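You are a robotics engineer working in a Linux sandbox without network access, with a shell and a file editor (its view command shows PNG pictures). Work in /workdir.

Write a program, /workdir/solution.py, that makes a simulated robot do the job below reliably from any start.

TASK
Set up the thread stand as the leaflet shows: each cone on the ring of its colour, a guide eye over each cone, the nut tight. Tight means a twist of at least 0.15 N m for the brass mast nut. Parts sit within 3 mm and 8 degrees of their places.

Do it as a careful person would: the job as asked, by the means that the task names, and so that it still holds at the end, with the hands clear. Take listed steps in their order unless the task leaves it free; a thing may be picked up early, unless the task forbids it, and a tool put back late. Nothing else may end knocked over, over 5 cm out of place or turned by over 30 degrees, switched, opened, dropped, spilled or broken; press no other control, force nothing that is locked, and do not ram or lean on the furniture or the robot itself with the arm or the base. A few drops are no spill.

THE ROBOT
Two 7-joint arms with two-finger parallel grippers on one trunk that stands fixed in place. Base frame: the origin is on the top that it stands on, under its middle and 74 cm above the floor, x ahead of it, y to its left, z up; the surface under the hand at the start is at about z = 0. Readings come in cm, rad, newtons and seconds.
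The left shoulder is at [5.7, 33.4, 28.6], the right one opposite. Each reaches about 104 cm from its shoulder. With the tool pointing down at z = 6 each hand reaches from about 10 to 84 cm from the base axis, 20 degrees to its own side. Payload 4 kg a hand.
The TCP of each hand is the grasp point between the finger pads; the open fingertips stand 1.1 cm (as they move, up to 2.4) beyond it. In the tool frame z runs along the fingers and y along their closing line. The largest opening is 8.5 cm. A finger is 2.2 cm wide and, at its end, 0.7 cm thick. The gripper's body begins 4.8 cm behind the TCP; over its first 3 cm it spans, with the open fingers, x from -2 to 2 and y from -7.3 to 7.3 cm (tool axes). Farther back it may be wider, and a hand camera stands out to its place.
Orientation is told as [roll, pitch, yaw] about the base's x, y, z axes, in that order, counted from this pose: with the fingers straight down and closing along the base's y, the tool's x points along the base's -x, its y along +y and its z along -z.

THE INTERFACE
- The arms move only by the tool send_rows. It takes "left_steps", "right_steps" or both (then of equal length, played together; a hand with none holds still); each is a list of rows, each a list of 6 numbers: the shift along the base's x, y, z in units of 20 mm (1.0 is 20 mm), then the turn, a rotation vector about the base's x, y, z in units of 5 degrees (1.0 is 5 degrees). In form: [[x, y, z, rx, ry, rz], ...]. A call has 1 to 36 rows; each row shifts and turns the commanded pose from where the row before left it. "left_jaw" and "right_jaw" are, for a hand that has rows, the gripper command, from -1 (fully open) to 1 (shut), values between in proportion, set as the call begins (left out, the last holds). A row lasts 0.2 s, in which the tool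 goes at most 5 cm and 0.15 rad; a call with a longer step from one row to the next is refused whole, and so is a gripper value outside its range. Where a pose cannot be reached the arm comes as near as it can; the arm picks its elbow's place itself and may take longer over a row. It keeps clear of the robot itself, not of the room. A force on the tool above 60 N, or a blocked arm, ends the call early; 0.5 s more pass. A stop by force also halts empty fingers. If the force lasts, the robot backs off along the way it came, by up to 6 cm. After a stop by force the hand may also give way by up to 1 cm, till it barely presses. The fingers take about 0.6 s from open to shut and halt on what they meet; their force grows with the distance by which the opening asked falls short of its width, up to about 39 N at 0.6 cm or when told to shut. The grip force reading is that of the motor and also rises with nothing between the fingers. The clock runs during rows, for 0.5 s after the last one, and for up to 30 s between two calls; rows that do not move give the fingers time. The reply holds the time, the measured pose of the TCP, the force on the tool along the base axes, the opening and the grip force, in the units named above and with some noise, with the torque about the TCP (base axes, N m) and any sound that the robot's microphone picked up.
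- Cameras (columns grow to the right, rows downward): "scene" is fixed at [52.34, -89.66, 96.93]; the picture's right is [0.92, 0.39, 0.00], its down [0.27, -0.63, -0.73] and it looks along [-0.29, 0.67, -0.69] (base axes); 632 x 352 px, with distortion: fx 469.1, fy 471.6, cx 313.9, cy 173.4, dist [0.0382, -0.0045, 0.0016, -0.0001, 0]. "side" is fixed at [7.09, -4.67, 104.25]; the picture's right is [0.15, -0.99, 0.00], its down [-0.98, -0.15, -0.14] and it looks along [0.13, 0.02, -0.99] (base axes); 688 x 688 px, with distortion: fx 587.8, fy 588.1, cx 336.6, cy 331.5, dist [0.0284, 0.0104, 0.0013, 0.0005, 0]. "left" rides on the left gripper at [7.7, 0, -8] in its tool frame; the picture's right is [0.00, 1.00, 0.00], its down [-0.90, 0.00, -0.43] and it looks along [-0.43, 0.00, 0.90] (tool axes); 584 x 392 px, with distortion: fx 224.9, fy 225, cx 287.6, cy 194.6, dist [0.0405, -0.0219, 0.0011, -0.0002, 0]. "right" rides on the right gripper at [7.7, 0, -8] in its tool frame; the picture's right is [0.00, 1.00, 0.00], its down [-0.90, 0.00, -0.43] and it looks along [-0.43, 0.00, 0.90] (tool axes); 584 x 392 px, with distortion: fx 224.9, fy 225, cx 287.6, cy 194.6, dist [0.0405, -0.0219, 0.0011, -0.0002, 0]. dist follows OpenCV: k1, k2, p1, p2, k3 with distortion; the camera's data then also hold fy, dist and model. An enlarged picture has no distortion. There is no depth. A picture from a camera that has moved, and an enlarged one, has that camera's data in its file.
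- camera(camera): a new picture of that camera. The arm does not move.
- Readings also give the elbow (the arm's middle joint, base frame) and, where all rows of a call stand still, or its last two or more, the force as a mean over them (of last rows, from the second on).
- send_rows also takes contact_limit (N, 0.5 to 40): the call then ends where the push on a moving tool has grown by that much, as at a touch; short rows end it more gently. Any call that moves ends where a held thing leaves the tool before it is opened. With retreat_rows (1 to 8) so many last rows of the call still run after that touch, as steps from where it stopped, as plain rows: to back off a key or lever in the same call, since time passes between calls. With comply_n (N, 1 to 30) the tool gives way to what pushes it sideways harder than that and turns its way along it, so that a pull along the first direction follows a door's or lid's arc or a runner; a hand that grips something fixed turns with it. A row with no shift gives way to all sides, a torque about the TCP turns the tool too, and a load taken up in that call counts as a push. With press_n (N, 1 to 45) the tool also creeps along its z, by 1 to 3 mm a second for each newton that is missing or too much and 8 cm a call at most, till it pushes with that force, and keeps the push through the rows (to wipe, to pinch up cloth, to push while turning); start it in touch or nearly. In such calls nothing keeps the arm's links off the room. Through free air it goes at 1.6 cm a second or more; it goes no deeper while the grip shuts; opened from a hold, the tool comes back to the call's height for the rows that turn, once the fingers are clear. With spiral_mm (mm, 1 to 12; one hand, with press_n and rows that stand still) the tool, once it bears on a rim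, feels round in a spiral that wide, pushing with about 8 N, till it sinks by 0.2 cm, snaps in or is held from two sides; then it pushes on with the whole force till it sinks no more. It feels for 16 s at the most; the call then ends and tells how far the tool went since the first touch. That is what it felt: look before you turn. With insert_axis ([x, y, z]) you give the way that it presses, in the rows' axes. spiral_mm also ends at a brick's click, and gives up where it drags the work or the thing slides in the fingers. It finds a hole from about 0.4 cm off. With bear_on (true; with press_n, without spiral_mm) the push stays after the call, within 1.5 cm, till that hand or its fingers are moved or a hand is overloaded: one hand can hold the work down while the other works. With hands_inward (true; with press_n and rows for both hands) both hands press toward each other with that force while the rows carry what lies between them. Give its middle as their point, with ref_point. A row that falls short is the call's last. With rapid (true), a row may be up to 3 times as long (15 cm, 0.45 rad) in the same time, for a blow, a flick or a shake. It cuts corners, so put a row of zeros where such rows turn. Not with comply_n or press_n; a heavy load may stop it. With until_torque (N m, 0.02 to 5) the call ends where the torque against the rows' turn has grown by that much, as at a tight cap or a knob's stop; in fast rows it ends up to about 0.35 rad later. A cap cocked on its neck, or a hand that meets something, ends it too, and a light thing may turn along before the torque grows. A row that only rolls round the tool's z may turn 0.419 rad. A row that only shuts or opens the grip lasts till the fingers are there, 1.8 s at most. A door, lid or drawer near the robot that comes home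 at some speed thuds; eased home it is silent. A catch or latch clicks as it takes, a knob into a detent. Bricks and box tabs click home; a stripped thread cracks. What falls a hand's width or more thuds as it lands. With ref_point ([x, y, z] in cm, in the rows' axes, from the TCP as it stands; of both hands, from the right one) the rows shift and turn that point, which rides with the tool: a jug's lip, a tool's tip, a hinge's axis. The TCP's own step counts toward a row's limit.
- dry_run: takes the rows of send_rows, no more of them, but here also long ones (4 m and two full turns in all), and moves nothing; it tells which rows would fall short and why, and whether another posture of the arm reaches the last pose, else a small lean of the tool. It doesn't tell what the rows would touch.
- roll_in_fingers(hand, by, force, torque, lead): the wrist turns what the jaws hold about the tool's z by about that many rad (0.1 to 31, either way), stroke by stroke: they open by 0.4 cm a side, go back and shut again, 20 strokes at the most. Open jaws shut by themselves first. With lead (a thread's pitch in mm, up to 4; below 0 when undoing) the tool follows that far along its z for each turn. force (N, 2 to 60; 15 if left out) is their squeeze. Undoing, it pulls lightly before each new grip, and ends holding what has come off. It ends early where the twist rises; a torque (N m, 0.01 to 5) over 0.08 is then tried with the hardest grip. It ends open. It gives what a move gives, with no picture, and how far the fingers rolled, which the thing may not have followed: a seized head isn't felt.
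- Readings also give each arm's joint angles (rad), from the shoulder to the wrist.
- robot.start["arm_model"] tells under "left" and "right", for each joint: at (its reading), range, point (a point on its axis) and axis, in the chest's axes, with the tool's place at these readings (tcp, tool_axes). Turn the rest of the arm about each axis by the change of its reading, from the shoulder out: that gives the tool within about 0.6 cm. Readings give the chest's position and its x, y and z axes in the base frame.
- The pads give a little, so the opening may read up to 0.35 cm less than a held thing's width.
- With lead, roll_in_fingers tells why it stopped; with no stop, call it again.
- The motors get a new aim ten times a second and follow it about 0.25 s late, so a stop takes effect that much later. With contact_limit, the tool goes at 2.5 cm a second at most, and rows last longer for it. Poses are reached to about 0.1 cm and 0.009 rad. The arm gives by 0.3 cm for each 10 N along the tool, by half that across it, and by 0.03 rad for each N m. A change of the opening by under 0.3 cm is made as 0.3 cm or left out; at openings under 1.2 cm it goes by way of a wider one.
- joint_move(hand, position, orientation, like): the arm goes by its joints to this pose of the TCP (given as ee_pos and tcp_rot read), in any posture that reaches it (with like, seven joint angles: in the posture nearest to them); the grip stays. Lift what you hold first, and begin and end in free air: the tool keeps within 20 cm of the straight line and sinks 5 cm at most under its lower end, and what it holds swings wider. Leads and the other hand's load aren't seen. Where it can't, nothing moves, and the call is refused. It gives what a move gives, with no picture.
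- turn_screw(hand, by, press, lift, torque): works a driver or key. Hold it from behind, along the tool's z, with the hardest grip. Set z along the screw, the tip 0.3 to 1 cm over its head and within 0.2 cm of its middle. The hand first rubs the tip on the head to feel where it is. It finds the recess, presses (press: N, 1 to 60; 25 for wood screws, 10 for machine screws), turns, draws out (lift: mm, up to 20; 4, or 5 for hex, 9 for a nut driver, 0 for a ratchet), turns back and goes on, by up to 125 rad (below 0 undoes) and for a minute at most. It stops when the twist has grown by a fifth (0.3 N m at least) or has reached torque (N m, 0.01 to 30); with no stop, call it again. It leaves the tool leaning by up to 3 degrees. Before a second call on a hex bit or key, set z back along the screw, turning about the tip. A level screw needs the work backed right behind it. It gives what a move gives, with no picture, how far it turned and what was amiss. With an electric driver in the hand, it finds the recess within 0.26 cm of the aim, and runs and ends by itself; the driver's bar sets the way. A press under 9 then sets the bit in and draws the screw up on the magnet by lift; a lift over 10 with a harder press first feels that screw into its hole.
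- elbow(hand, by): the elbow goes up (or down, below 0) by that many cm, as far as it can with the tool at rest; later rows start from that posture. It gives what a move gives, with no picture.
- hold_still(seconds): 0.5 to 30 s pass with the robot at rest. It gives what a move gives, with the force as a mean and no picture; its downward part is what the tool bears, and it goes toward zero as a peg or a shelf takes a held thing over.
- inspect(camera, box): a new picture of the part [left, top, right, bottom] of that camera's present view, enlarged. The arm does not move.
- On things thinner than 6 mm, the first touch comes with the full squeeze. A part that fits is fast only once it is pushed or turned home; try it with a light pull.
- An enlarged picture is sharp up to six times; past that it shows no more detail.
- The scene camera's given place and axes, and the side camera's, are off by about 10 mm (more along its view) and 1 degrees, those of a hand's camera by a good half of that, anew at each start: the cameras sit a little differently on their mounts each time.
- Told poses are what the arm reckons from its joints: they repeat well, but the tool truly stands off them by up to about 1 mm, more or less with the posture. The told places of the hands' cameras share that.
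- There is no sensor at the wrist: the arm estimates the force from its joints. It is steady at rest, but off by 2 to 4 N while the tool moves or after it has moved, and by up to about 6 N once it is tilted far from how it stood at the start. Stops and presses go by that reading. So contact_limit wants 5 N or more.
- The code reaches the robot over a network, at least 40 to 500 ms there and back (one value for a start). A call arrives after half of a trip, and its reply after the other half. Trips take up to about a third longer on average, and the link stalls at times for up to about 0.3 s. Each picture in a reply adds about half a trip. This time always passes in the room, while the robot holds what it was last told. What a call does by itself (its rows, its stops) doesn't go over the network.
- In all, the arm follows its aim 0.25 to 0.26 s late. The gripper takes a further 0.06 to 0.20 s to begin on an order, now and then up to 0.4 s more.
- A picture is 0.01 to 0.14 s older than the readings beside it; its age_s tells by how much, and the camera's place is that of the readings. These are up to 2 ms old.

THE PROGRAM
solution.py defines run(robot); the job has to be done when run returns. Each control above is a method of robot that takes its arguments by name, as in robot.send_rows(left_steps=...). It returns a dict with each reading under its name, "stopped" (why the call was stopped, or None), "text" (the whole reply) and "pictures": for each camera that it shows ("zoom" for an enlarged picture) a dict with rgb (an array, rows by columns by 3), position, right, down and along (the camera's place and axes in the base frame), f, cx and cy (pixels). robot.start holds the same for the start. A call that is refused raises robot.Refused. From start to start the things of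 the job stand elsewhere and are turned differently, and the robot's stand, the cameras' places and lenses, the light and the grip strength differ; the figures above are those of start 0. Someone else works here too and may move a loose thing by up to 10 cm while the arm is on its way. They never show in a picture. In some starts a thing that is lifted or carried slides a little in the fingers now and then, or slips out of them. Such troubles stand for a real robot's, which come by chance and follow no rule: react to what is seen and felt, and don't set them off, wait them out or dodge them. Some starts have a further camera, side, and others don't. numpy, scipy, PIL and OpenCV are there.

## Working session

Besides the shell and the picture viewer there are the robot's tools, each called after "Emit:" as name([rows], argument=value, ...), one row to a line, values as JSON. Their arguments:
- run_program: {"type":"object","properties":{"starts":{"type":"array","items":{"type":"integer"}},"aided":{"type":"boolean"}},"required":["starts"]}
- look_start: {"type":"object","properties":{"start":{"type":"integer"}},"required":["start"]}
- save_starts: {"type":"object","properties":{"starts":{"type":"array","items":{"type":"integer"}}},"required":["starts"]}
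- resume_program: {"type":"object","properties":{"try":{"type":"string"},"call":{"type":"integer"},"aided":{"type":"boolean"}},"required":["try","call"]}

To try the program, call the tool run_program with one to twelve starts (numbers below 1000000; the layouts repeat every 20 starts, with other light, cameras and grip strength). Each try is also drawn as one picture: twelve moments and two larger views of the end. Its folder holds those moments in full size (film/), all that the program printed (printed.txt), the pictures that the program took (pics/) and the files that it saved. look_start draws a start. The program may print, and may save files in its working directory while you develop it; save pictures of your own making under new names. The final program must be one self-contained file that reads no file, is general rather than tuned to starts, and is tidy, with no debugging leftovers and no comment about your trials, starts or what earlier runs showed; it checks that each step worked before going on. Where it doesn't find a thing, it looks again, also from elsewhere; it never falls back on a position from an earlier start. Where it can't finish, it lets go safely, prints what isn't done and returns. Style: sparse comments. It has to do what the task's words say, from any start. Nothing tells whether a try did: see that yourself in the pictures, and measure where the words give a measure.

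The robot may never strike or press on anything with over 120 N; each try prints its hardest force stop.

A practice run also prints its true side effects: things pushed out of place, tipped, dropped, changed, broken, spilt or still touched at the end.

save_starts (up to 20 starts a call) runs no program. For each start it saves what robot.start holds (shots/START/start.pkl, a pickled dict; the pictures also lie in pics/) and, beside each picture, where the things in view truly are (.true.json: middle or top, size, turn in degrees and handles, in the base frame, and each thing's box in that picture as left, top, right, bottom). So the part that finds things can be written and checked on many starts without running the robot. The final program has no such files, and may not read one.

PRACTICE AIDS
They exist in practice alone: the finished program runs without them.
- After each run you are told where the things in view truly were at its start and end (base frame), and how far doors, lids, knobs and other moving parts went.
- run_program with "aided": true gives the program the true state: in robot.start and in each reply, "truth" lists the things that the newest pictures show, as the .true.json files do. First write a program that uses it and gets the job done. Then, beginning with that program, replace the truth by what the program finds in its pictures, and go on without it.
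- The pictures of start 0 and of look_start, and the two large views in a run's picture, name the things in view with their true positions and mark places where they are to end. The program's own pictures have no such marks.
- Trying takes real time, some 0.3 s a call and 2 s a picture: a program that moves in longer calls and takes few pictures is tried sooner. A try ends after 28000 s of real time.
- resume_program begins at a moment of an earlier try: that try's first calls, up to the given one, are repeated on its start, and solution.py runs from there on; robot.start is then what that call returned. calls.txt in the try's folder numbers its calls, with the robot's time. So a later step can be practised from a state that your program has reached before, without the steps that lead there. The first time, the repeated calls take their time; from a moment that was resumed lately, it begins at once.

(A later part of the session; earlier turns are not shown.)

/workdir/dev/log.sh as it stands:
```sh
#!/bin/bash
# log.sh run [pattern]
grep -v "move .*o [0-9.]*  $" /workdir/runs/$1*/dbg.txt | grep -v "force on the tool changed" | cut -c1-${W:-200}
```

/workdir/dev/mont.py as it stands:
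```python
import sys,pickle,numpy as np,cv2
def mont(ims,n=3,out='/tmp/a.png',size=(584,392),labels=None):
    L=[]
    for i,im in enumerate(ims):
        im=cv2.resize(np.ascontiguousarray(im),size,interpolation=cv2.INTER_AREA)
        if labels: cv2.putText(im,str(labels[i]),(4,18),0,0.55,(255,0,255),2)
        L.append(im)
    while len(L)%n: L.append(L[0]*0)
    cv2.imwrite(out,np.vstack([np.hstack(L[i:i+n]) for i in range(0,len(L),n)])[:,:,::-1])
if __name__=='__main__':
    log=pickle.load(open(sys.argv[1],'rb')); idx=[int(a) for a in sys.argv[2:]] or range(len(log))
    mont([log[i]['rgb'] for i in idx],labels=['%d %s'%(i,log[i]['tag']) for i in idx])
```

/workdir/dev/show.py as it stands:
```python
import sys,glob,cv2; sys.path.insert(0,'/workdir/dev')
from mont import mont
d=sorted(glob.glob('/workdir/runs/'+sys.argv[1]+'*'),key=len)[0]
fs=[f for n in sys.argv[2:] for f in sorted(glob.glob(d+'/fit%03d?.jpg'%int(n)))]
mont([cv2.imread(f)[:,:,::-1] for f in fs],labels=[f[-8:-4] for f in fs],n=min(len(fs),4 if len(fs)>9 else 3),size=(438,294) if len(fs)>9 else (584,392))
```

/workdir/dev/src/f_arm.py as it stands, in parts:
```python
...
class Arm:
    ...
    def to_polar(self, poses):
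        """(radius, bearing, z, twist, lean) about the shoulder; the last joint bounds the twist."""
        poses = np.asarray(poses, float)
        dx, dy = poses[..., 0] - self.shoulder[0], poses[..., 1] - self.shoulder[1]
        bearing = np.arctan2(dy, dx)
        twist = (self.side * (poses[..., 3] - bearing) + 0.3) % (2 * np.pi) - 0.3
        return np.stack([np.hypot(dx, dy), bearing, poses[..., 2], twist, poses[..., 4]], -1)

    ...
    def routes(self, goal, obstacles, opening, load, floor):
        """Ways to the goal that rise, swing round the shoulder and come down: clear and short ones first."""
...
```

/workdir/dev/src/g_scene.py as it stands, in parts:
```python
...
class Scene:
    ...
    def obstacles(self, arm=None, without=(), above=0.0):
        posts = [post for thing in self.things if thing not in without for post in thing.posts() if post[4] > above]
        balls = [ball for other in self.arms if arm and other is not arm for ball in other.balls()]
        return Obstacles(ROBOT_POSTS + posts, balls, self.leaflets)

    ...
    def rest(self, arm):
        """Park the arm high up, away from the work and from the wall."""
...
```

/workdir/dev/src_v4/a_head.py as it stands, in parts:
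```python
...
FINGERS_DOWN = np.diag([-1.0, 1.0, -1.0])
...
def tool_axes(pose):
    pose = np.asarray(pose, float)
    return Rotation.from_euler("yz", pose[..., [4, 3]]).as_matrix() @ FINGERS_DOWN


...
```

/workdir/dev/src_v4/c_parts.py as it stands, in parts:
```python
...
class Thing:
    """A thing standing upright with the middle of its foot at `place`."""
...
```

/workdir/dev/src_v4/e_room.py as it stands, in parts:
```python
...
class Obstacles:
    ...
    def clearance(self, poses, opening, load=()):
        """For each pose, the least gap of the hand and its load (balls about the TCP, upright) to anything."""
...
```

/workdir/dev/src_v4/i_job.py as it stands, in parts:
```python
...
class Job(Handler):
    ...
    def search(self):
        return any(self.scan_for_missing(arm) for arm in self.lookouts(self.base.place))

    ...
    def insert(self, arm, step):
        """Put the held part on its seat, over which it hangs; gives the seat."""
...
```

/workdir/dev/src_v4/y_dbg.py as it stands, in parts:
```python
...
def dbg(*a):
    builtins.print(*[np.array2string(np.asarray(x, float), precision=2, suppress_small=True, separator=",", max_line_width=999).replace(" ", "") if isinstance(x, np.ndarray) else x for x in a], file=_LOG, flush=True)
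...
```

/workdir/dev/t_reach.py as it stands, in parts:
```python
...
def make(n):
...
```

Emit:
run_program(starts=[285,299,294,297,298,305,319,287,293,281], aided=true)

```text
start 285: the program ran to its end; ended at 888 s after 566 calls; force stops 0; side effects: none; picture: runs/020_start285/film.png
truly, at the start (base frame, cm): thread stand base middle [27.8, 10.2, 2.7], turned -134.0 degrees; felt washer middle [12.9, 20.5, 0.4], turned -39.0 degrees; cone holder middle [11.0, 3.4, 1.7], turned 134.0 degrees; felt washer middle [36.0, 29.1, 0.4], turned -107.0 degrees; cone holder middle [-8.0, 10.5, 1.7], turned -168.0 degrees; felt washer middle [29.5, 42.3, 0.4], turned 52.0 degrees; cone holder middle [8.6, -3.7, 1.7], turned -92.0 degrees; blue thread cone middle [49.5, 16.4, 5.0], turned -15.0 degrees; red thread cone middle [45.4, 6.4, 5.0], turned 121.0 degrees; yellow thread cone middle [51.6, 27.9, 5.0], turned 118.0 degrees; stand mast middle [35.7, -3.2, 10.1], turned -145.0 degrees; thread guide middle [2.1, -16.2, 0.8], turned -110.0 degrees; brass mast nut middle [2.0, 12.1, 0.7], turned 46.0 degrees; leaflet middle [48.3, -13.0, 13.3], turned -135.0 degrees; mast block middle [35.7, -3.2, 1.8], turned -145.0 degrees; green thread cone middle [21.9, -17.7, 5.0], turned 45.0 degrees
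truly, at the end (base frame, cm): thread stand base middle [27.8, 10.2, 2.7], turned -134.0 degrees; felt washer middle [29.0, 15.5, 1.8], turned 21.0 degrees; cone holder middle [29.1, 15.5, 3.9], turned 120.0 degrees; felt washer middle [31.7, 6.5, 1.8], turned -112.0 degrees; cone holder middle [31.6, 6.4, 3.9], turned 147.0 degrees; felt washer middle [22.6, 8.7, 1.8], turned -23.0 degrees; cone holder middle [22.6, 8.7, 3.9], turned -76.0 degrees; blue thread cone middle [31.6, 6.4, 7.2], turned -6.0 degrees; red thread cone middle [29.1, 15.5, 7.2], turned 137.0 degrees; yellow thread cone middle [22.6, 8.7, 7.2], turned 81.0 degrees; stand mast middle [27.8, 10.2, 10.7], turned -134.0 degrees; thread guide middle [28.1, 11.5, 18.2], turned -15.0 degrees; brass mast nut middle [27.8, 10.2, 19.7], turned 3.0 degrees; green thread cone middle [21.9, -17.7, 5.0], turned 45.0 degrees; leaflet middle [48.3, -13.0, 13.3], turned -135.0 degrees
Trying again: the washer is not where it was.
The thread stand is set up.

start 299: the program ran to its end; ended at 973 s after 503 calls; force stops 0; side effects: none; picture: runs/020_start299/film.png
truly, at the start (base frame, cm): thread stand base middle [33.3, -17.6, 2.7], turned -46.0 degrees; felt washer middle [18.8, -8.0, 0.4], turned 43.0 degrees; cone holder middle [41.5, -48.8, 1.7], turned -55.0 degrees; felt washer middle [1.3, -16.4, 0.4], turned -115.0 degrees; cone holder middle [48.6, -31.8, 1.7], turned 99.0 degrees; felt washer middle [14.9, 2.5, 0.4], turned 64.0 degrees; cone holder middle [53.0, -24.6, 1.7], turned -88.0 degrees; blue thread cone middle [30.7, 7.3, 5.0], turned -31.0 degrees; red thread cone middle [36.4, 1.2, 5.0], turned 44.0 degrees; yellow thread cone middle [20.5,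 19.7, 5.0], turned 21.0 degrees; stand mast middle [45.1, -6.8, 10.1], turned -30.0 degrees; thread guide middle [27.3, -42.9, 0.8], turned -56.0 degrees; brass mast nut middle [13.6, -24.6, 0.7], turned -134.0 degrees; mast block middle [45.1, -6.8, 1.8], turned -30.0 degrees; leaflet middle [56.9, 3.9, 13.3], turned -44.0 degrees; green thread cone middle [60.1, -20.5, 5.0], turned 135.0 degrees
truly, at the end (base frame, cm): thread stand base middle [33.3, -17.6, 2.7], turned -46.0 degrees; felt washer middle [28.2, -16.0, 1.8], turned 57.0 degrees; cone holder middle [28.2, -16.0, 3.9], turned 3.0 degrees; felt washer middle [37.2, -13.9, 1.8], turned -107.0 degrees; cone holder middle [34.6, -22.8, 3.9], turned 120.0 degrees; felt washer middle [34.6, -22.9, 1.8], turned 48.0 degrees; cone holder middle [37.2, -13.8, 3.9], turned -67.0 degrees; blue thread cone middle [37.2, -13.8, 7.2], turned -55.0 degrees; red thread cone middle [28.2, -16.0, 7.2], turned -2.0 degrees; yellow thread cone middle [34.6, -22.8, 7.2], turned 125.0 degrees; stand mast middle [33.3, -17.6, 10.7], turned -46.0 degrees; thread guide middle [32.0, -17.2, 18.2], turned 73.0 degrees; brass mast nut middle [33.3, -17.6, 19.7], turned -161.0 degrees
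The thread stand is set up.

start 294: the program ran to its end; ended at 897 s after 405 calls; force stops 0; side effects: none; picture: runs/020_start294/film.png
truly, at the start (base frame, cm): thread stand base middle [26.6, -11.3, 2.7], turned 88.0 degrees; felt washer middle [40.4, 13.2, 0.4], turned -149.0 degrees; cone holder middle [20.9, -26.2, 1.7], turned -14.0 degrees; felt washer middle [33.0, 4.4, 0.4], turned 157.0 degrees; cone holder middle [40.3, -46.2, 1.7], turned 15.0 degrees; felt washer middle [5.4, 10.0, 0.4], turned -102.0 degrees; cone holder middle [41.4, -19.3, 1.7], turned 100.0 degrees; blue thread cone middle [28.9, 13.6, 5.0], turned -126.0 degrees; red thread cone middle [32.8, -28.2, 5.0], turned -94.0 degrees; yellow thread cone middle [40.9, -2.4, 5.0], turned -90.0 degrees; stand mast middle [41.7, -11.3, 10.1], turned -103.0 degrees; thread guide middle [10.5, -45.1, 0.8], turned 91.0 degrees; brass mast nut middle [12.5, 2.8, 0.7], turned -85.0 degrees; green thread cone middle [43.0, -32.0, 5.0], turned 90.0 degrees; leaflet middle [57.7, -9.7, 13.3], turned -90.0 degrees; mast block middle [41.7, -11.3, 1.8], turned -103.0 degrees
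truly, at the end (base frame, cm): thread stand base middle [26.6, -11.3, 2.7], turned 88.0 degrees; felt washer middle [29.5, -6.7, 1.8], turned 165.0 degrees; cone holder middle [29.5, -6.7, 3.9], turned -17.0 degrees; felt washer middle [29.2, -16.1, 1.8], turned 155.0 degrees; cone holder middle [29.2, -16.0, 3.9], turned 73.0 degrees; felt washer middle [21.2, -11.1, 1.8], turned -128.0 degrees; cone holder middle [21.2, -11.2, 3.9], turned 46.0 degrees; blue thread cone middle [21.2, -11.1, 7.2], turned -158.0 degrees; red thread cone middle [29.3, -16.0, 7.2], turned -96.0 degrees; yellow thread cone middle [29.5, -6.7, 7.2], turned -107.0 degrees; stand mast middle [26.6, -11.3, 10.7], turned -91.0 degrees; thread guide middle [27.2, -12.5, 18.2], turned -152.0 degrees; brass mast nut middle [26.6, -11.3, 19.7], turned -125.0 degrees; chest section middle [22.8, -64.5, 1.2], turned -79.0 degrees; hip section middle [32.8, -64.5, 1.2], turned -102.0 degrees
The thread stand is set up.

start 297: the program ran to its end; ended at 750 s after 469 calls; force stops 0; side effects: none; picture: runs/020_start297/film.png
truly, at the start (base frame, cm): thread stand base middle [31.3, 9.6, 2.7], turned 89.0 degrees; felt washer middle [44.2, 31.0, 0.4], turned 89.0 degrees; cone holder middle [31.6, -9.4, 1.7], turned 6.0 degrees; felt washer middle [24.2, 39.1, 0.4], turned -175.0 degrees; cone holder middle [13.0, 5.9, 1.7], turned -129.0 degrees; felt washer middle [23.7, 24.5, 0.4], turned 10.0 degrees; cone holder middle [18.8, -33.1, 1.7], turned -97.0 degrees; blue thread cone middle [33.9, 25.0, 5.0], turned 133.0 degrees; red thread cone middle [38.9, -7.7, 5.0], turned 96.0 degrees; yellow thread cone middle [35.0, 35.9, 5.0], turned 152.0 degrees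; stand mast middle [46.7, 10.0, 10.1], turned -70.0 degrees; thread guide middle [30.8, -24.2, 0.8], turned -73.0 degrees; brass mast nut middle [24.1, -13.9, 0.7], turned 8.0 degrees; green thread cone middle [48.0, -17.0, 5.0], turned 90.0 degrees; mast block middle [46.7, 10.0, 1.8], turned -70.0 degrees; leaflet middle [63.3, 1.4, 13.3], turned -92.0 degrees
truly, at the end (base frame, cm): thread stand base middle [31.3, 9.6, 2.7], turned 89.0 degrees; felt washer middle [25.9, 9.7, 1.8], turned -71.0 degrees; cone holder middle [25.8, 9.8, 3.9], turned -11.0 degrees; felt washer middle [33.9, 5.0, 1.8], turned -147.0 degrees; cone holder middle [34.1, 14.3, 3.9], turned -151.0 degrees; felt washer middle [34.1, 14.3, 1.8], turned -8.0 degrees; cone holder middle [33.9, 4.9, 3.9], turned -61.0 degrees; blue thread cone middle [25.8, 9.8, 7.2], turned 72.0 degrees; red thread cone middle [33.9, 4.9, 7.2], turned 102.0 degrees; yellow thread cone middle [34.0, 14.3, 7.2], turned 119.0 degrees; stand mast middle [31.3, 9.7, 10.7], turned -90.0 degrees; thread guide middle [32.0, 10.8, 18.2], turned -32.0 degrees; brass mast nut middle [31.3, 9.7, 19.7], turned 28.0 degrees; form plate middle [26.5, -62.5, 1.3], turned -84.0 degrees; chest section middle [27.8, -49.5, 1.2], turned -79.0 degrees; belly section middle [36.1, -62.0, 1.2], turned -95.0 degrees
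truly, parts that move: light switch rocker turns from -7 (shut) to 7 (open) degrees: 7 at the start, 7 to 7 on the way, 7 at the end
Trying again: the left arm does not get the washer to its seat.
The thread stand is set up.

start 298: the program ran to its end; ended at 739 s after 394 calls; force stops 0; side effects: none; picture: runs/020_start298/film.png
truly, at the start (base frame, cm): thread stand base middle [30.5, 5.0, 2.7], turned -90.0 degrees; felt washer middle [28.5, 40.1, 0.4], turned 163.0 degrees; cone holder middle [16.8, -4.1, 1.7], turned 13.0 degrees; felt washer middle [25.1, 20.3, 0.4], turned 160.0 degrees; cone holder middle [11.4, -19.8, 1.7], turned 164.0 degrees; felt washer middle [36.2, 24.1, 0.4], turned 33.0 degrees; cone holder middle [29.9, -27.2, 1.7], turned 67.0 degrees; blue thread cone middle [47.3, 32.3, 5.0], turned 50.0 degrees; red thread cone middle [46.6, -7.4, 5.0], turned 64.0 degrees; yellow thread cone middle [45.3, 17.4, 5.0], turned -17.0 degrees; stand mast middle [46.8, 8.9, 10.1], turned -88.0 degrees; thread guide middle [31.3, -13.2, 0.8], turned -59.0 degrees; brass mast nut middle [10.2, -5.4, 0.7], turned -76.0 degrees; green thread cone middle [48.0, -17.0, 5.0], turned 90.0 degrees; mast block middle [46.8, 8.9, 1.8], turned -88.0 degrees; leaflet middle [63.5, 4.3, 13.3], turned -91.0 degrees
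truly, at the end (base frame, cm): thread stand base middle [30.5, 5.0, 2.7], turned -90.0 degrees; felt washer middle [27.8, 0.3, 1.8], turned 149.0 degrees; cone holder middle [35.9, 5.0, 3.9], turned -24.0 degrees; felt washer middle [27.8, 9.7, 1.8], turned 153.0 degrees; cone holder middle [27.8, 0.3, 3.9], turned -158.0 degrees; felt washer middle [35.9, 5.0, 1.8], turned 42.0 degrees; cone holder middle [27.8, 9.6, 3.9], turned 90.0 degrees; blue thread cone middle [36.0, 4.9, 7.2], turned 12.0 degrees; red thread cone middle [27.9, 9.7, 7.2], turned 60.0 degrees; yellow thread cone middle [27.7, 0.3, 7.2], turned -99.0 degrees; stand mast middle [30.5, 5.0, 10.7], turned -90.0 degrees; thread guide middle [31.8, 5.0, 18.2], turned -91.0 degrees; brass mast nut middle [30.5, 5.0, 19.7], turned -49.0 degrees; form plate middle [26.5, -62.5, 1.3], turned -84.0 degrees; chest section middle [27.8, -49.5, 1.2], turned -79.0 degrees; belly section middle [36.1, -62.0, 1.2], turned -95.0 degrees
Trying again: the washer slipped out of the fingers.
The thread stand is set up.

start 305: the program ran to its end; ended at 848 s after 524 calls; force stops 0; side effects: none; picture: runs/020_start305/film.png
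truly, at the start (base frame, cm): thread stand base middle [27.8, 10.2, 2.7], turned -134.0 degrees; felt washer middle [12.9, 20.5, 0.4], turned -39.0 degrees; cone holder middle [11.0, 3.4, 1.7], turned 134.0 degrees; felt washer middle [36.0, 29.1, 0.4], turned -107.0 degrees; cone holder middle [-8.0, 10.5, 1.7], turned -168.0 degrees; felt washer middle [29.5, 42.3, 0.4], turned 52.0 degrees; cone holder middle [8.6, -3.7, 1.7], turned -92.0 degrees; blue thread cone middle [49.5, 16.4, 5.0], turned -15.0 degrees; red thread cone middle [45.4, 6.4, 5.0], turned 121.0 degrees; yellow thread cone middle [51.6, 27.9, 5.0], turned 118.0 degrees; stand mast middle [35.7, -3.2, 10.1], turned -145.0 degrees; thread guide middle [2.1, -16.2, 0.8], turned -110.0 degrees; brass mast nut middle [2.0, 12.1, 0.7], turned 46.0 degrees; leaflet middle [48.3, -13.0, 13.3], turned -135.0 degrees; mast block middle [35.7, -3.2, 1.8], turned -145.0 degrees; green thread cone middle [21.9, -17.7, 5.0], turned 45.0 degrees
truly, at the end (base frame, cm): thread stand base middle [27.8, 10.2, 2.7], turned -134.0 degrees; felt washer middle [22.6, 8.7, 1.8], turned -8.0 degrees; cone holder middle [29.1, 15.5, 3.9], turned 120.0 degrees; felt washer middle [31.7, 6.4, 1.8], turned -150.0 degrees; cone holder middle [31.6, 6.4, 3.9], turned 147.0 degrees; felt washer middle [29.1, 15.4, 1.8], turned -7.0 degrees; cone holder middle [22.5, 8.7, 3.9], turned -76.0 degrees; blue thread cone middle [31.6, 6.4, 7.2], turned -6.0 degrees; red thread cone middle [29.1, 15.5, 7.2], turned 137.0 degrees; yellow thread cone middle [22.6, 8.7, 7.2], turned 74.0 degrees; stand mast middle [27.8, 10.2, 10.7], turned -134.0 degrees; thread guide middle [28.1, 11.5, 18.2], turned -15.0 degrees; brass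 mast nut middle [27.8, 10.2, 19.7], turned 6.0 degrees; mast block middle [35.7, -3.2, 1.8], turned -145.0 degrees; green thread cone middle [21.9, -17.7, 5.0], turned 45.0 degrees; leaflet middle [48.3, -13.0, 13.3], turned -135.0 degrees
Trying again: the right arm has no way out.
Trying again: the right arm has no way out.
Trying again: the right arm has no way out.
Trying again: the right arm has no way out.
Trying again: the right arm has no way out.
Trying again: the right arm has no way out.
Trying again: the right arm has no way out.
Trying again: the right arm has no way out.
The hands could not be got clear.
The thread stand is set up.

start 319: the program ran to its end; ended at 892 s after 496 calls; force stops 0; side effects: none; picture: runs/020_start319/film.png
truly, at the start (base frame, cm): thread stand base middle [33.3, -17.6, 2.7], turned -46.0 degrees; felt washer middle [18.8, -8.0, 0.4], turned 43.0 degrees; cone holder middle [41.5, -48.8, 1.7], turned -55.0 degrees; felt washer middle [1.3, -16.4, 0.4], turned -115.0 degrees; cone holder middle [48.6, -31.8, 1.7], turned 99.0 degrees; felt washer middle [14.9, 2.5, 0.4], turned 64.0 degrees; cone holder middle [53.0, -24.6, 1.7], turned -88.0 degrees; blue thread cone middle [30.7, 7.3, 5.0], turned -31.0 degrees; red thread cone middle [36.4, 1.2, 5.0], turned 44.0 degrees; yellow thread cone middle [20.5, 19.7, 5.0], turned 21.0 degrees; stand mast middle [45.1, -6.8, 10.1], turned -30.0 degrees; thread guide middle [27.3, -42.9, 0.8], turned -56.0 degrees; brass mast nut middle [13.6, -24.6, 0.7], turned -134.0 degrees; leaflet middle [56.9, 3.9, 13.3], turned -44.0 degrees; mast block middle [45.1, -6.8, 1.8], turned -30.0 degrees; green thread cone middle [60.1, -20.5, 5.0],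 turned 135.0 degrees
truly, at the end (base frame, cm): thread stand base middle [33.3, -17.6, 2.7], turned -46.0 degrees; felt washer middle [37.3, -13.9, 1.8], turned 10.0 degrees; cone holder middle [37.3, -13.9, 3.9], turned 3.0 degrees; felt washer middle [34.6, -22.9, 1.8], turned 169.0 degrees; cone holder middle [34.6, -22.8, 3.9], turned 121.0 degrees; felt washer middle [28.2, -16.0, 1.8], turned 20.0 degrees; cone holder middle [28.2, -16.0, 3.9], turned -97.0 degrees; blue thread cone middle [37.3, -13.8, 7.2], turned -55.0 degrees; red thread cone middle [28.2, -16.0, 7.2], turned 13.0 degrees; yellow thread cone middle [34.6, -22.8, 7.2], turned 125.0 degrees; stand mast middle [33.3, -17.6, 10.7], turned -46.0 degrees; thread guide middle [32.1, -17.2, 18.2], turned 72.0 degrees; brass mast nut middle [33.3, -17.6, 19.7], turned -172.0 degrees
The thread stand is set up.

start 287: the program ran to its end; ended at 674 s after 374 calls; force stops 0; side effects: none; picture: runs/020_start287/film.png
truly, at the start (base frame, cm): thread stand base middle [27.4, -10.3, 2.7], turned -89.0 degrees; felt washer middle [45.2, 11.7, 0.4], turned 10.0 degrees; cone holder middle [8.9, -42.8, 1.7], turned 31.0 degrees; felt washer middle [25.8, 13.7, 0.4], turned -11.0 degrees; cone holder middle [7.8, -17.7, 1.7], turned -112.0 degrees; felt washer middle [37.0, 10.6, 0.4], turned -106.0 degrees; cone holder middle [20.3, -35.4, 1.7], turned 133.0 degrees; blue thread cone middle [36.7, 18.8, 5.0], turned 101.0 degrees; red thread cone middle [45.7, -45.5, 5.0], turned 154.0 degrees; yellow thread cone middle [47.6, -1.3, 5.0], turned -45.0 degrees; stand mast middle [45.9, -12.2, 10.1], turned -65.0 degrees; thread guide middle [33.6, -35.4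, 0.8], turned -22.0 degrees; brass mast nut middle [32.4, 3.3, 0.7], turned 36.0 degrees; green thread cone middle [48.0, -32.0, 5.0], turned 90.0 degrees; leaflet middle [63.3, -11.0, 13.3], turned -91.0 degrees; mast block middle [45.9, -12.2, 1.8], turned -65.0 degrees
truly, at the end (base frame, cm): thread stand base middle [27.4, -10.3, 2.7], turned -89.0 degrees; felt washer middle [24.6, -5.7, 1.8], turned 84.0 degrees; cone holder middle [24.7, -15.0, 3.9], turned 145.0 degrees; felt washer middle [32.8, -10.2, 1.8], turned -61.0 degrees; cone holder middle [32.8, -10.2, 3.9], turned -88.0 degrees; felt washer middle [24.7, -15.1, 1.8], turned -134.0 degrees; cone holder middle [24.5, -5.7, 3.9], turned 179.0 degrees; blue thread cone middle [32.8, -10.2, 7.2], turned 79.0 degrees; red thread cone middle [24.5, -5.7, 7.2], turned -131.0 degrees; yellow thread cone middle [24.8, -15.0, 7.2], turned -44.0 degrees; stand mast middle [27.4, -10.3, 10.7], turned -26.0 degrees; thread guide middle [26.7, -9.2, 18.2], turned 31.0 degrees; brass mast nut middle [27.4, -10.3, 19.7], turned 20.0 degrees; chest section middle [27.8, -64.5, 1.2], turned -79.0 degrees; hip section middle [37.8, -64.5, 1.2], turned -102.0 degrees
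The thread stand is set up.

start 293: the program ran to its end; ended at 789 s after 431 calls; force stops 0; side effects: none; picture: runs/020_start293/film.png
truly, at the start (base frame, cm): thread stand base middle [17.8, 8.8, 2.7], turned -90.0 degrees; felt washer middle [16.1, 34.2, 0.4], turned 67.0 degrees; cone holder middle [9.5, -15.6, 1.7], turned -77.0 degrees; felt washer middle [18.6, 24.8, 0.4], turned -169.0 degrees; cone holder middle [0.8, -14.3, 1.7], turned 96.0 degrees; felt washer middle [30.4, 28.3, 0.4], turned -45.0 degrees; cone holder middle [35.4, -27.0, 1.7], turned 170.0 degrees; blue thread cone middle [38.5, 19.5, 5.0], turned 88.0 degrees; red thread cone middle [37.4, -2.3, 5.0], turned 11.0 degrees; yellow thread cone middle [32.8, 38.7, 5.0], turned 154.0 degrees; stand mast middle [36.7, 9.5, 10.1], turned -115.0 degrees; thread guide middle [22.8, -10.8, 0.8], turned -55.0 degrees; brass mast nut middle [20.0, -28.4, 0.7], turned 160.0 degrees; green thread cone middle [38.0, -12.0, 5.0], turned 90.0 degrees; leaflet middle [53.7, 6.1, 13.3], turned -91.0 degrees; mast block middle [36.7, 9.5, 1.8], turned -115.0 degrees
truly, at the end (base frame, cm): thread stand base middle [17.8, 8.8, 2.7], turned -90.0 degrees; felt washer middle [15.1, 4.1, 1.8], turned 150.0 degrees; cone holder middle [15.0, 4.1, 3.9], turned -25.0 degrees; felt washer middle [15.0, 13.4, 1.8], turned -100.0 degrees; cone holder middle [15.1, 13.5, 3.9], turned 161.0 degrees; felt washer middle [23.1, 8.8, 1.8], turned -21.0 degrees; cone holder middle [23.2, 8.8, 3.9], turned -145.0 degrees; blue thread cone middle [23.2, 8.8, 7.2], turned 58.0 degrees; red thread cone middle [15.1, 13.6, 7.2], turned 71.0 degrees; yellow thread cone middle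 [15.1, 4.1, 7.2], turned 64.0 degrees; stand mast middle [17.8, 8.8, 10.7], turned -150.0 degrees; thread guide middle [19.1, 8.8, 18.2], turned -90.0 degrees; brass mast nut middle [17.8, 8.8, 19.7], turned 151.0 degrees; belly section middle [26.1, -57.0, 1.2], turned -95.0 degrees; form plate middle [16.5, -57.5, 1.3], turned -84.0 degrees; shoulder section middle [35.5, -57.0, 1.2], turned -105.0 degrees
truly, parts that move: light switch rocker turns from -7 (shut) to 7 (open) degrees: 7 at the start, 7 to 7 on the way, 7 at the end
Trying again: the washer is not where it was.
Trying again: the washer is not where it was.
Trying again: the washer slipped out of the fingers.
The thread stand is set up.

start 281: the program ran to its end; ended at 654 s after 371 calls; force stops 0; side effects: none; picture: runs/020_start281/film.png
truly, at the start (base frame, cm): thread stand base middle [24.6, -7.2, 2.7], turned 178.0 degrees; felt washer middle [30.4, 33.2, 0.4], turned 25.0 degrees; cone holder middle [29.8, 9.7, 1.7], turned 60.0 degrees; felt washer middle [20.8, 14.0, 0.4], turned 162.0 degrees; cone holder middle [18.9, -33.7, 1.7], turned -75.0 degrees; felt washer middle [50.8, 23.0, 0.4], turned -42.0 degrees; cone holder middle [26.9, -28.7, 1.7], turned -154.0 degrees; blue thread cone middle [39.8, 20.4, 5.0], turned -73.0 degrees; red thread cone middle [47.2, -16.1, 5.0], turned -124.0 degrees; yellow thread cone middle [46.2, 4.3, 5.0], turned 50.0 degrees; stand mast middle [39.3, -5.4, 10.1], turned -93.0 degrees; thread guide middle [38.2, -29.9, 0.8], turned -65.0 degrees; brass mast nut middle [15.2, 6.5, 0.7], turned 64.0 degrees; green thread cone middle [48.0, -27.0, 5.0], turned 90.0 degrees; mast block middle [39.3, -5.4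, 1.8], turned -93.0 degrees; leaflet middle [63.8, -7.1, 13.3], turned -91.0 degrees
truly, at the end (base frame, cm): thread stand base middle [24.6, -7.2, 2.7], turned 178.0 degrees; felt washer middle [20.1, -4.3, 1.8], turned 76.0 degrees; cone holder middle [29.4, -4.8, 3.9], turned 44.0 degrees; felt washer middle [29.4, -4.7, 1.8], turned 116.0 degrees; cone holder middle [24.4, -12.6, 3.9], turned -62.0 degrees; felt washer middle [24.4, -12.7, 1.8], turned -43.0 degrees; cone holder middle [20.1, -4.3, 3.9], turned -156.0 degrees; blue thread cone middle [24.5, -12.6, 7.2], turned -120.0 degrees; red thread cone middle [29.4, -4.8, 7.2], turned -125.0 degrees; yellow thread cone middle [20.1, -4.4, 7.2], turned 18.0 degrees; stand mast middle [24.6, -7.2, 10.7], turned -122.0 degrees; thread guide middle [25.8, -6.6, 18.2], turned -63.0 degrees; brass mast nut middle [24.6, -7.2, 19.7], turned 28.0 degrees; chest section middle [27.8, -59.5, 1.2], turned -79.0 degrees; form plate middle [26.5, -72.5, 1.3], turned -84.0 degrees; hip section middle [37.8, -59.5, 1.2], turned -102.0 degrees
The thread stand is set up.
```

```bash
cd /workdir; awk '/STEP square up/{f=1} f' runs/020_start305/dbg.txt | cut -c1-230 | head -40; grep -h ELBOW runs/020_start{285,305,299,319}/dbg.txt | cut -c1-100 | paste - - | head -50; grep -c blocked runs/020*/dbg.txt
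```

```text
STEP square up 828.6 c507 real 1173
    move right [25.91,14.86,27.49,-4.39,-0.] miss [0.,-0.,-0.06] [-5.69,0.17,3.33] F [0.2,-0.7,-1.1] sag 1 E [8.,-10.,64.] o 3.84  
    move right [24.78,17.25,27.49,-4.32,0.] miss [-0.02,-0.02,-0.01] [-2.61,1.08,-1.5] F [-1.8,0.8,-1.] sag 1 E [8.,-9.,63.] o 3.84  
  fit guide  [27.69,10.22,17.39] yaw -0.881 match 1.00 #132 c511 true-err [-0.51, -1.18, -0.01] 0.5
  guide is off by -6.4 deg
pick guide [27.69,10.22,17.39] right [0.,167.02] cost 0.0
    move right [26.02,14.62,27.49,-3.96,0.] miss [-0.01,-0.03,0.02] [2.38,2.21,-0.16] F [-1.,0.4,-0.3] sag 1 E [10.,-12.,65.] o 4.25  
    move right [27.08,11.98,27.49,-3.61,0.] miss [-0.08,-0.,-0.04] [-0.39,3.67,-3.12] F [-1.,1.9,-0.1] sag 0 E [11.,-14.,66.] o 4.25  
    move right [27.69,10.22,25.5,-3.37,0.] miss [-0.03,0.,0.] [-0.68,-2.92,-1.1] F [-1.7,0.2,0.4] sag 0 E [11.,-15.,66.] o 4.25  
    move right [27.69,10.22,20.5,2.92,0.] miss [0.03,0.03,-0.06] [-0.68,-2.92,-2.1] F [-0.7,2.5,-1.8] sag 0 E [12.,-13.,65.] o 4.25  
    move right [27.69,10.22,20.49,2.91,0.] miss [0.03,0.02,-0.04] [-0.54,-2.34,-1.68] F [-0.8,2.5,-1.8] sag 0 E [12.,-13.,65.] o 2.73  
    move right [27.69,10.22,20.5,3.01,0.] miss [0.,0.02,-0.05] [0.27,1.98,-4.5] F [-0.6,0.6,-1.4] sag 0 E [12.,-13.,65.] o 2.73  
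    move right [27.69,10.22,20.49,3.01,-0.] miss [-0.01,0.03,-0.04] [0.22,1.59,-3.6] F [-0.5,0.5,-1.4] sag 0 E [12.,-13.,65.] o 4.25  
    move right [27.69,10.23,25.5,3.01,-0.] miss [-0.06,0.01,0.05] [1.88,-0.98,-2.88] F [-2.,0.7,-1.4] sag 0 E [11.,-15.,66.] o 4.25  
STEP square up 845.3 c520 real 1199
    move right [22.5,10.37,27.49,-3.19,-0.] miss [0.01,0.,0.04] [-2.09,-2.1,3.17] F [-0.8,2.,-2.1] sag 0 E [10.,-17.,67.] o 4.25  
    move right [19.99,10.22,27.49,-3.14,0.] miss [-0.04,0.01,0.01] [-3.,0.01,-3.59] F [-2.2,1.7,-0.3] sag 0 E [9.,-18.,68.] o 4.25  
  fit guide  [27.66,10.15,17.41] yaw -0.787 match 1.00 #133 c524 true-err [-0.44, -1.35, 0.01] -0.1
  guide is off by -1.0 deg
TROUBLE the right arm has no way out
TROUBLE the right arm has no way out
TROUBLE the right arm has no way out
TROUBLE the right arm has no way out
TROUBLE the right arm has no way out
TROUBLE the right arm has no way out
TROUBLE the right arm has no way out
TROUBLE the right arm has no way out
END [] 847.8 
    ELBOW wall gap 9.6 sag 3.2	    ELBOW raised, wall gap 17.8 sag now 0.6 [-0.01,0.02,-0.05]
    ELBOW wall gap 11.9 sag 1.8	    ELBOW raised, wall gap 17.7 sag now 0.4 [-0.,-0.02,0.03]
    ELBOW wall gap 16.7 sag 0.6	    ELBOW raised, wall gap 17.4 sag now 0.4 [0.04,0.02,0.]
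    ELBOW wall gap 8.7 sag 2.9	    ELBOW raised, wall gap 17.4 sag now 0.3 [-0.03,0.,-0.01]
    ELBOW wall gap 12.6 sag 2.7	    ELBOW raised, wall gap 19.8 sag now 0.6 [-0.02,0.03,-0.01]
    ELBOW wall gap 13.9 sag 1.8	    ELBOW raised, wall gap 19.4 sag now 0.4 [-0.01,-0.03,-0.01]
    ELBOW wall gap 9.7 sag 3.2	    ELBOW raised, wall gap 17.9 sag now 0.5 [0.02,-0.01,-0.03]
    ELBOW wall gap 14.8 sag 1.0	    ELBOW raised, wall gap 19.0 sag now 0.4 [0.01,-0.06,-0.12]
runs/020_start281/dbg.txt:0
runs/020_start285/dbg.txt:0
runs/020_start287/dbg.txt:0
runs/020_start293/dbg.txt:0
runs/020_start294/dbg.txt:0
runs/020_start297/dbg.txt:0
runs/020_start298/dbg.txt:0
runs/020_start299/dbg.txt:0
runs/020_start305/dbg.txt:0
runs/020_start319/dbg.txt:0
```

```bash
cd /workdir; W=200 dev/log.sh 020_start297 | grep -B8 -A6 "does not get" | head -50; echo ======; W=200 dev/log.sh 020_start293 | grep -B5 -A1 "TROUBLE"; echo =====; W=200 dev/log.sh 020_start285 | grep -B5 -A1 "TROUBLE"
```

```text
    dry left (row 14: joint 1 at its end (1 is at the shoulder); short by 4.6 cm and 0.0 rad; another posture of the arm reaches the 
    dry left (row 16: joint 1 at its end (1 is at the shoulder); short by 4.6 cm and 0.0 rad; another posture of the arm reaches the 
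    let down [4.5,4.5,4.5,4.5,5.5,5.5,5.5,5.5,5.5,5.5,7.5,10.5,11.5,11.5,11.5,11.5,10.5,8.5,8.5,8.5,8.5,6.9]
    dry left (row 23: joint 1 at its end (1 is at the shoulder); short by 4.7 cm and 0.0 rad; another posture of the arm reaches the 
    dry left (row 26: joint 1 at its end (1 is at the shoulder); short by 5.3 cm and 0.0 rad; another posture of the arm reaches the 
    let down [4.5,7.5,10.5,11.5,11.5,11.5,11.5,11.5,11.5,8.5,8.5,8.5,8.5,8.5,8.5,8.5,8.5,8.5,8.5,8.5,8.5,8.5,6.9]
    dry left (row 24: joint 1 at its end (1 is at the shoulder); short by 5.3 cm and 0.0 rad; another posture of the arm reaches the 
    dry left (row 26: joint 1 at its end (1 is at the shoulder); short by 5.3 cm and 0.0 rad; another posture of the arm reaches the 
TROUBLE the left arm does not get the washer to its seat
    let down [10.45,7.45,4.5]
  hold washer [-0.01,-0.02,-0.] [0.37,-1.39,-0.] sq 4.98 match 1.00 #41 c165 true-err [0.09, -0.09, -0.03]
STEP washer 168.5 c170 real 150
pick washer [44.26,30.91,0.] left [8.,187.5] cost 2.4
  fit washer  [44.25,30.83,0.] yaw 0.000 match 0.97 #42 c173 true-err [0.05, -0.07, 0.0]
  fit washer  [44.27,30.84,0.] yaw 0.000 match 1.00 #43 c176 true-err [0.07, -0.06, 0.0]
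======
  fit washer  [14.98,13.47,1.34] yaw 0.007 match 0.94 #37 c113 true-err [-0.02, 0.07, -0.06]
STEP washer 145.0 c113 real 124
pick washer [16.08,34.29,0.] right [-30.,157.5] cost 10.2
  fit washer  [15.96,34.35,0.] yaw 0.000 match 1.00 #38 c116 true-err [-0.14, 0.15, 0.0]
  fit washer  [15.91,34.34,0.] yaw 0.000 match 0.55 #39 c119 true-err [-0.19, 0.14, 0.0]
TROUBLE the washer is not where it was
STEP washer 159.9 c120 real 132
  fit washer  [15.99,34.25,0.] yaw 0.000 match 1.00 #40 c131 true-err [-0.11, 0.05, 0.0]
pick washer [15.99,34.25,0.] left [-30.,172.5] cost 10.7
  fit washer  [16.01,34.18,0.] yaw 0.000 match 1.00 #41 c134 true-err [-0.09, -0.02, 0.0]
  fit washer  [15.98,34.17,0.] yaw 0.000 match 0.62 #42 c137 true-err [-0.12, -0.03, 0.0]
TROUBLE the washer is not where it was
STEP washer 186.0 c138 real 150
--
  hold washer [0.46,-0.13,0.] [-0.32,-1.79,0.] sq 4.71 match 0.12 #53 c174 true-err [-0.48, -0.18, 5.04]
  hold washer [1.15,0.08,-0.16] [0.32,-107.56,0.04] sq 4.53 match 0.12 #54 c174 true-err [-0.59, -0.85, 4.88]
DROP washer [15.18,4.63,8.99] 4.72 times; it has an f, cx and cy of its own
  picture #55
  picture #56
TROUBLE the washer slipped out of the fingers
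STEP washer 233.7 c178 real 189
=====
STEP washer 121.8 c139 real 107
pick washer [36.13,29.09,0.] left [0.,210.] cost 1.3
  fit washer  [36.11,29.06,0.] yaw 0.000 match 0.97 #22 c143 true-err [0.11, -0.04, 0.0]
TRUTH new place felt washer [28.9,26.7,0.4] tilt 0 yaw -103.0 c146
  fit washer  [36.38,29.33,0.] yaw 0.000 match 0.22 #23 c146 true-err [7.48, 2.63, 0.0]
TROUBLE the washer is not where it was
STEP washer 146.4 c147 real 121
```

```bash
cd /workdir; python3 dev/show.py 020_start293 38 39 42 41 53 55; W=200 dev/log.sh 020_start293 | awk '/STEP washer 186/{f=1} f' | head -30; W=220 dev/log.sh 020_start297 | grep -B40 "does not get" | grep -v "let down" | head -16
```

```text
STEP washer 186.0 c138 real 150
  fit washer  [16.,34.22,0.] yaw 0.000 match 0.96 #43 c147 true-err [-0.1, 0.02, 0.0]
pick washer [16.,34.22,0.] right [-30.,157.5] cost 11.3
  fit washer  [15.93,34.32,0.] yaw 0.000 match 1.00 #44 c152 true-err [-0.17, 0.12, 0.0]
  fit washer  [15.95,34.34,0.] yaw 0.000 match 0.68 #45 c155 true-err [-0.15, 0.14, 0.0]
  gripped 4.88 3.4
  hold washer [0.14,-0.06,0.01] [-2.08,-18.94,0.] sq 4.94 match 0.97 #46 c159 true-err [-0.22, 0.12, 0.02]
    let down [7.46,10.48,13.5,13.5,13.5,10.5,7.5,7.5,8.5,8.5,8.5,8.5,8.5,8.5,6.9]
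  fit base  [17.7,8.92,0.01] yaw 0.008 match 0.93 #47 c162 true-err [-0.1, 0.12, 0.01] 0.5
  hold washer [-0.17,0.04,-0.] [0.78,-1.21,0.] sq 4.91 match 0.99 #48 c163 true-err [-0.14, 0.01, 0.03]
  fit base  [17.7,8.9,0.04] yaw 0.009 match 0.92 #49 c166 true-err [-0.1, 0.1, 0.04] 0.5
  hold washer [0.14,0.01,0.] [-0.59,-2.79,0.] sq 4.96 match 0.99 #50 c167 true-err [-0.1, -0.09, -0.04]
  inserted: short 3.12 F [-1.4,2.5,-0.3]
TRUTH new place felt washer [15.2,4.2,5.3] tilt 34 yaw 150.0 c170
  peek stuck #51 c170 [('washer', [15.2, 4.2, 5.3], 150.0)]
    move right [15.25,4.58,8.99,-2.09,-0.5] miss [0.04,-0.03,-1.07] [6.09,3.62,-1.95] F [-3.2,1.8,-2.1] sag 0 E [17.,-4.,57.] o 4.92 stopped in row 2 (right hand): the held thing left the tool; the co
  fit base  [17.71,8.9,0.02] yaw 0.007 match 0.71 #52 c173 true-err [-0.09, 0.1, 0.02] 0.4
  hold washer [0.46,-0.13,0.] [-0.32,-1.79,0.] sq 4.71 match 0.12 #53 c174 true-err [-0.48, -0.18, 5.04]
  hold washer [1.15,0.08,-0.16] [0.32,-107.56,0.04] sq 4.53 match 0.12 #54 c174 true-err [-0.59, -0.85, 4.88]
DROP washer [15.18,4.63,8.99] 4.72 times; it has an f, cx and cy of its own
  picture #55
  picture #56
TROUBLE the washer slipped out of the fingers
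STEP washer 233.7 c178 real 189
  fit washer  [14.96,4.11,1.23] yaw 0.007 match 0.94 #57 c189 true-err [-0.14, 0.01, -0.17]
  found on its seat: washer
STEP holder 239.8 c189 real 195
pick holder [35.47,-26.93,0.] right [0.,165.] cost 0.8
  fit holder  [35.35,-26.87,0.] yaw 0.000 match 0.85 #58 c192 true-err [-0.05, 0.13, 0.0]
  fit holder  [35.32,-26.9,0.] yaw 0.000 match 0.94 #59 c195 true-err [-0.08, 0.1, 0.0]
  fit washer  [44.24,30.89,0.] yaw 0.000 match 0.94 #38 c130 true-err [0.04, -0.11, 0.0]
  fit washer  [44.26,30.91,0.] yaw 0.000 match 0.96 #39 c133 true-err [0.06, -0.09, 0.0]
  gripped 4.92 2.8
  hold washer [-0.02,0.01,-0.] [0.85,0.22,0.] sq 4.97 match 1.00 #40 c137 true-err [0.09, -0.02, 0.05]
    dry left (row 13: joint 1 at its end (1 is at the shoulder); short by 4.6 cm and 0.0 rad; another posture of the arm reaches the 
    dry left (row 15: joint 1 at its end (1 is at the shoulder); short by 5.2 cm and 0.0 rad; another posture of the arm reaches the 
    dry left (row 15: joint 1 at its end (1 is at the shoulder); short by 4.6 cm and 0.0 rad; another posture of the arm reaches the 
    dry left (row 18: joint 1 at its end (1 is at the shoulder); short by 5.2 cm and 0.0 rad; another posture of the arm reaches the 
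    dry left (row 16: joint 1 at its end (1 is at the shoulder); short by 4.6 cm and 0.0 rad; another posture of the arm reaches the 
    dry left (row 18: joint 1 at its end (1 is at the shoulder); short by 4.7 cm and 0.0 rad; another posture of the arm reaches the 
    dry left (row 13: joint 1 at its end (1 is at the shoulder); short by 5.2 cm and 0.0 rad; another posture of the arm reaches the 
    dry left (row 15: joint 1 at its end (1 is at the shoulder); short by 4.6 cm and 0.0 rad; another posture of the arm reaches the 
    dry left (row 18: joint 1 at its end (1 is at the shoulder); short by 4.7 cm and 0.0 rad; another posture of the arm reaches the 
    dry left (row 21: joint 1 at its end (1 is at the shoulder); short by 4.7 cm and 0.017 rad; another posture of the arm reaches th
    dry left (row 19: joint 1 at its end (1 is at the shoulder); short by 4.7 cm and 0.0 rad; another posture of the arm reaches the 
    dry left (row 21: joint 1 at its end (1 is at the shoulder); short by 4.7 cm and 0.0 rad; another posture of the arm reaches the 
```

View /tmp/a.png

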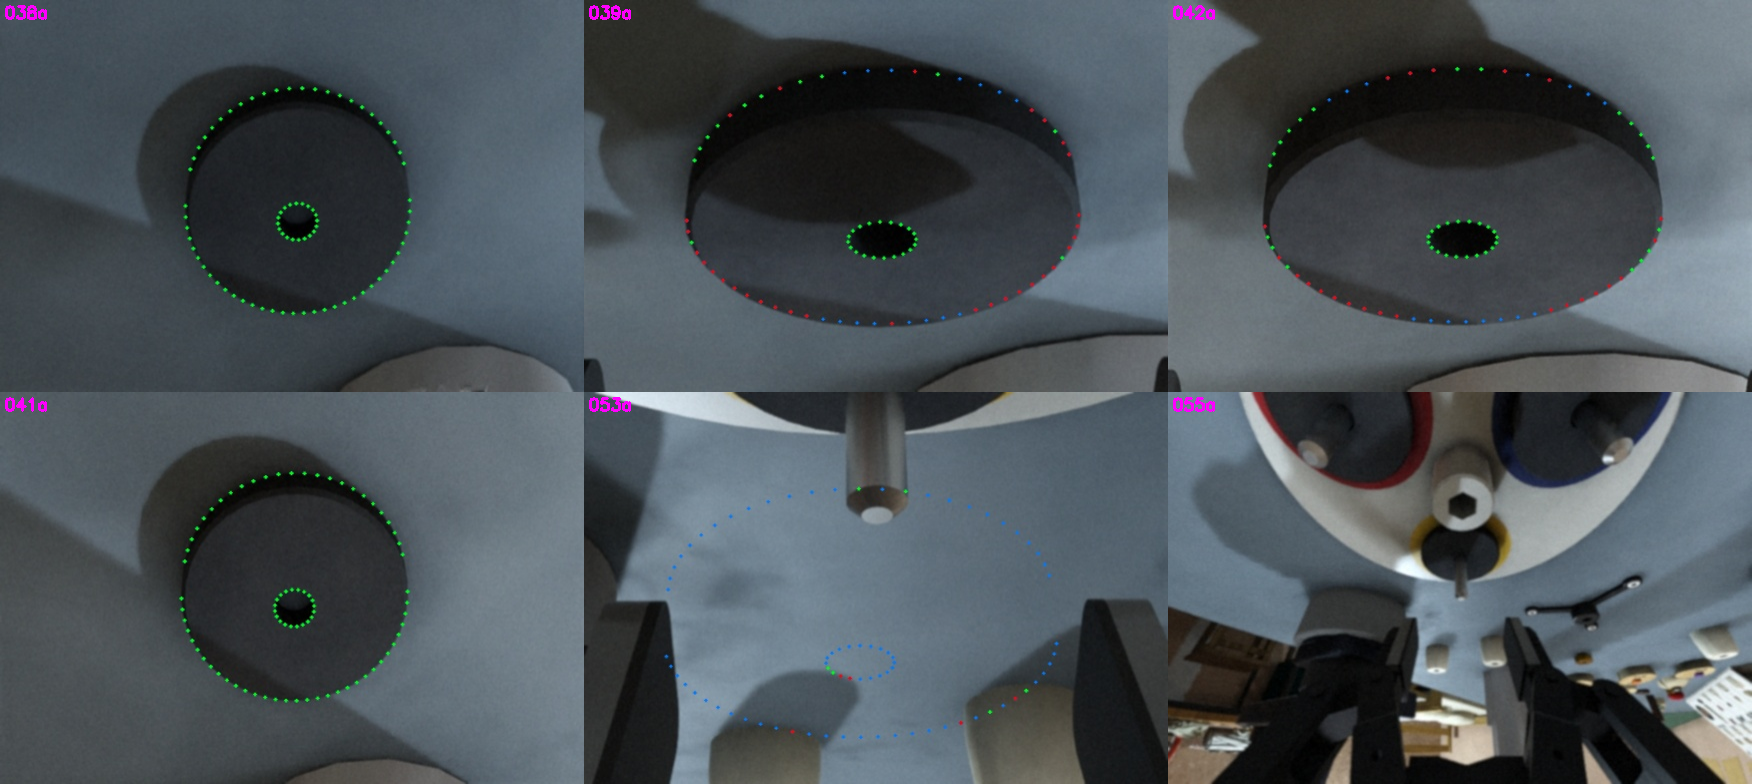

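```bash
cd /workdir; grep "move left" runs/020_start305/dbg.txt | tail -1 | cut -c1-200; cat > /tmp/t305.py <<'E'
import sys; sys.path.insert(0,'/workdir/dev')
from t_reach import *
import re
job=make(5); d=pickle.load(open('/workdir/runs/020_start305/state520.pkl','rb'))
job.things=[Thing(**t) for t in d['things']]; job.base=job.things[d['base']]; job.leaflets=d['leaflets']
R_=dict(job.rig.readings); job.rig.readings=R_
for a in job.arms:
    l=[l for l in open('/workdir/runs/020_start305/dbg.txt') if 'move '+a.name in l][-1]
    p=np.array(eval(re.search(r'\[.*?\]',l)[0])); E=eval(re.search(r'E (\[.*?\])',l)[1])
    a.aim,a.aim_axes=p[:3],tool_axes(p); R_[a.name+'_ee_pos']=p[:3]; R_[a.name+'_elbow']=E
    R_[a.name+'_tcp_rot']=Rotation.from_matrix(tool_axes(p)@FINGERS_DOWN.T).as_euler('xyz'); R_[a.name+'_opening']=4.25
    j=list(R_[a.name+'_joint angles']); j[6]=np.pi-0.3-a.to_polar(p)[3]; R_[a.name+'_joint angles']=j
    print(a.name,p,a.to_polar(p))
arm=job.arms[1]
def travel(goal,obstacles,**k):
    rs=list(arm.routes(np.asarray(goal,float),obstacles,4.25,(),16)); print(goal,arm.to_polar(goal),obstacles.clearance(np.array([arm.pose,goal]),4.25),len(rs)); return False
arm.travel=travel
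try: job.rest(arm)
except Exception as e: print(e)
E
python3 /tmp/t305.py
```

```text
    move left [23.19,58.1,42.,4.15,0.] miss [0.08,0.03,-0.08] [1.7,-1.06,-1.47] F [-1.4,-0.2,0.3] sag 0 E [5.,33.,71.] o 3.81  
left [23.19 58.1  42.    4.15  0.  ] [30.04  0.96 42.    3.19  0.  ]
right [19.99 10.22 27.49 -3.14  0.  ] [45.63  1.27 27.49  4.41  0.  ]
[ -1.11 -54.01  42.    -6.33   0.  ] [22.   -1.92 42.    4.41  0.  ] [7.33 9.43] 0
[ -1.11 -54.01  42.    -6.42   0.  ] [22.   -1.92 42.    4.5   0.  ] [7.33 9.43] 0
[ -1.11 -54.01  42.    -4.92   0.  ] [22.   -1.92 42.    3.    0.  ] [7.33 7.7 ] 0
[ -1.11 -54.01  54.    -6.33   0.  ] [22.   -1.92 54.    4.41  0.  ] [7.33 9.43] 0
[ -1.11 -54.01  54.    -6.42   0.  ] [22.   -1.92 54.    4.5   0.  ] [7.33 9.43] 0
the right arm has no way out
```

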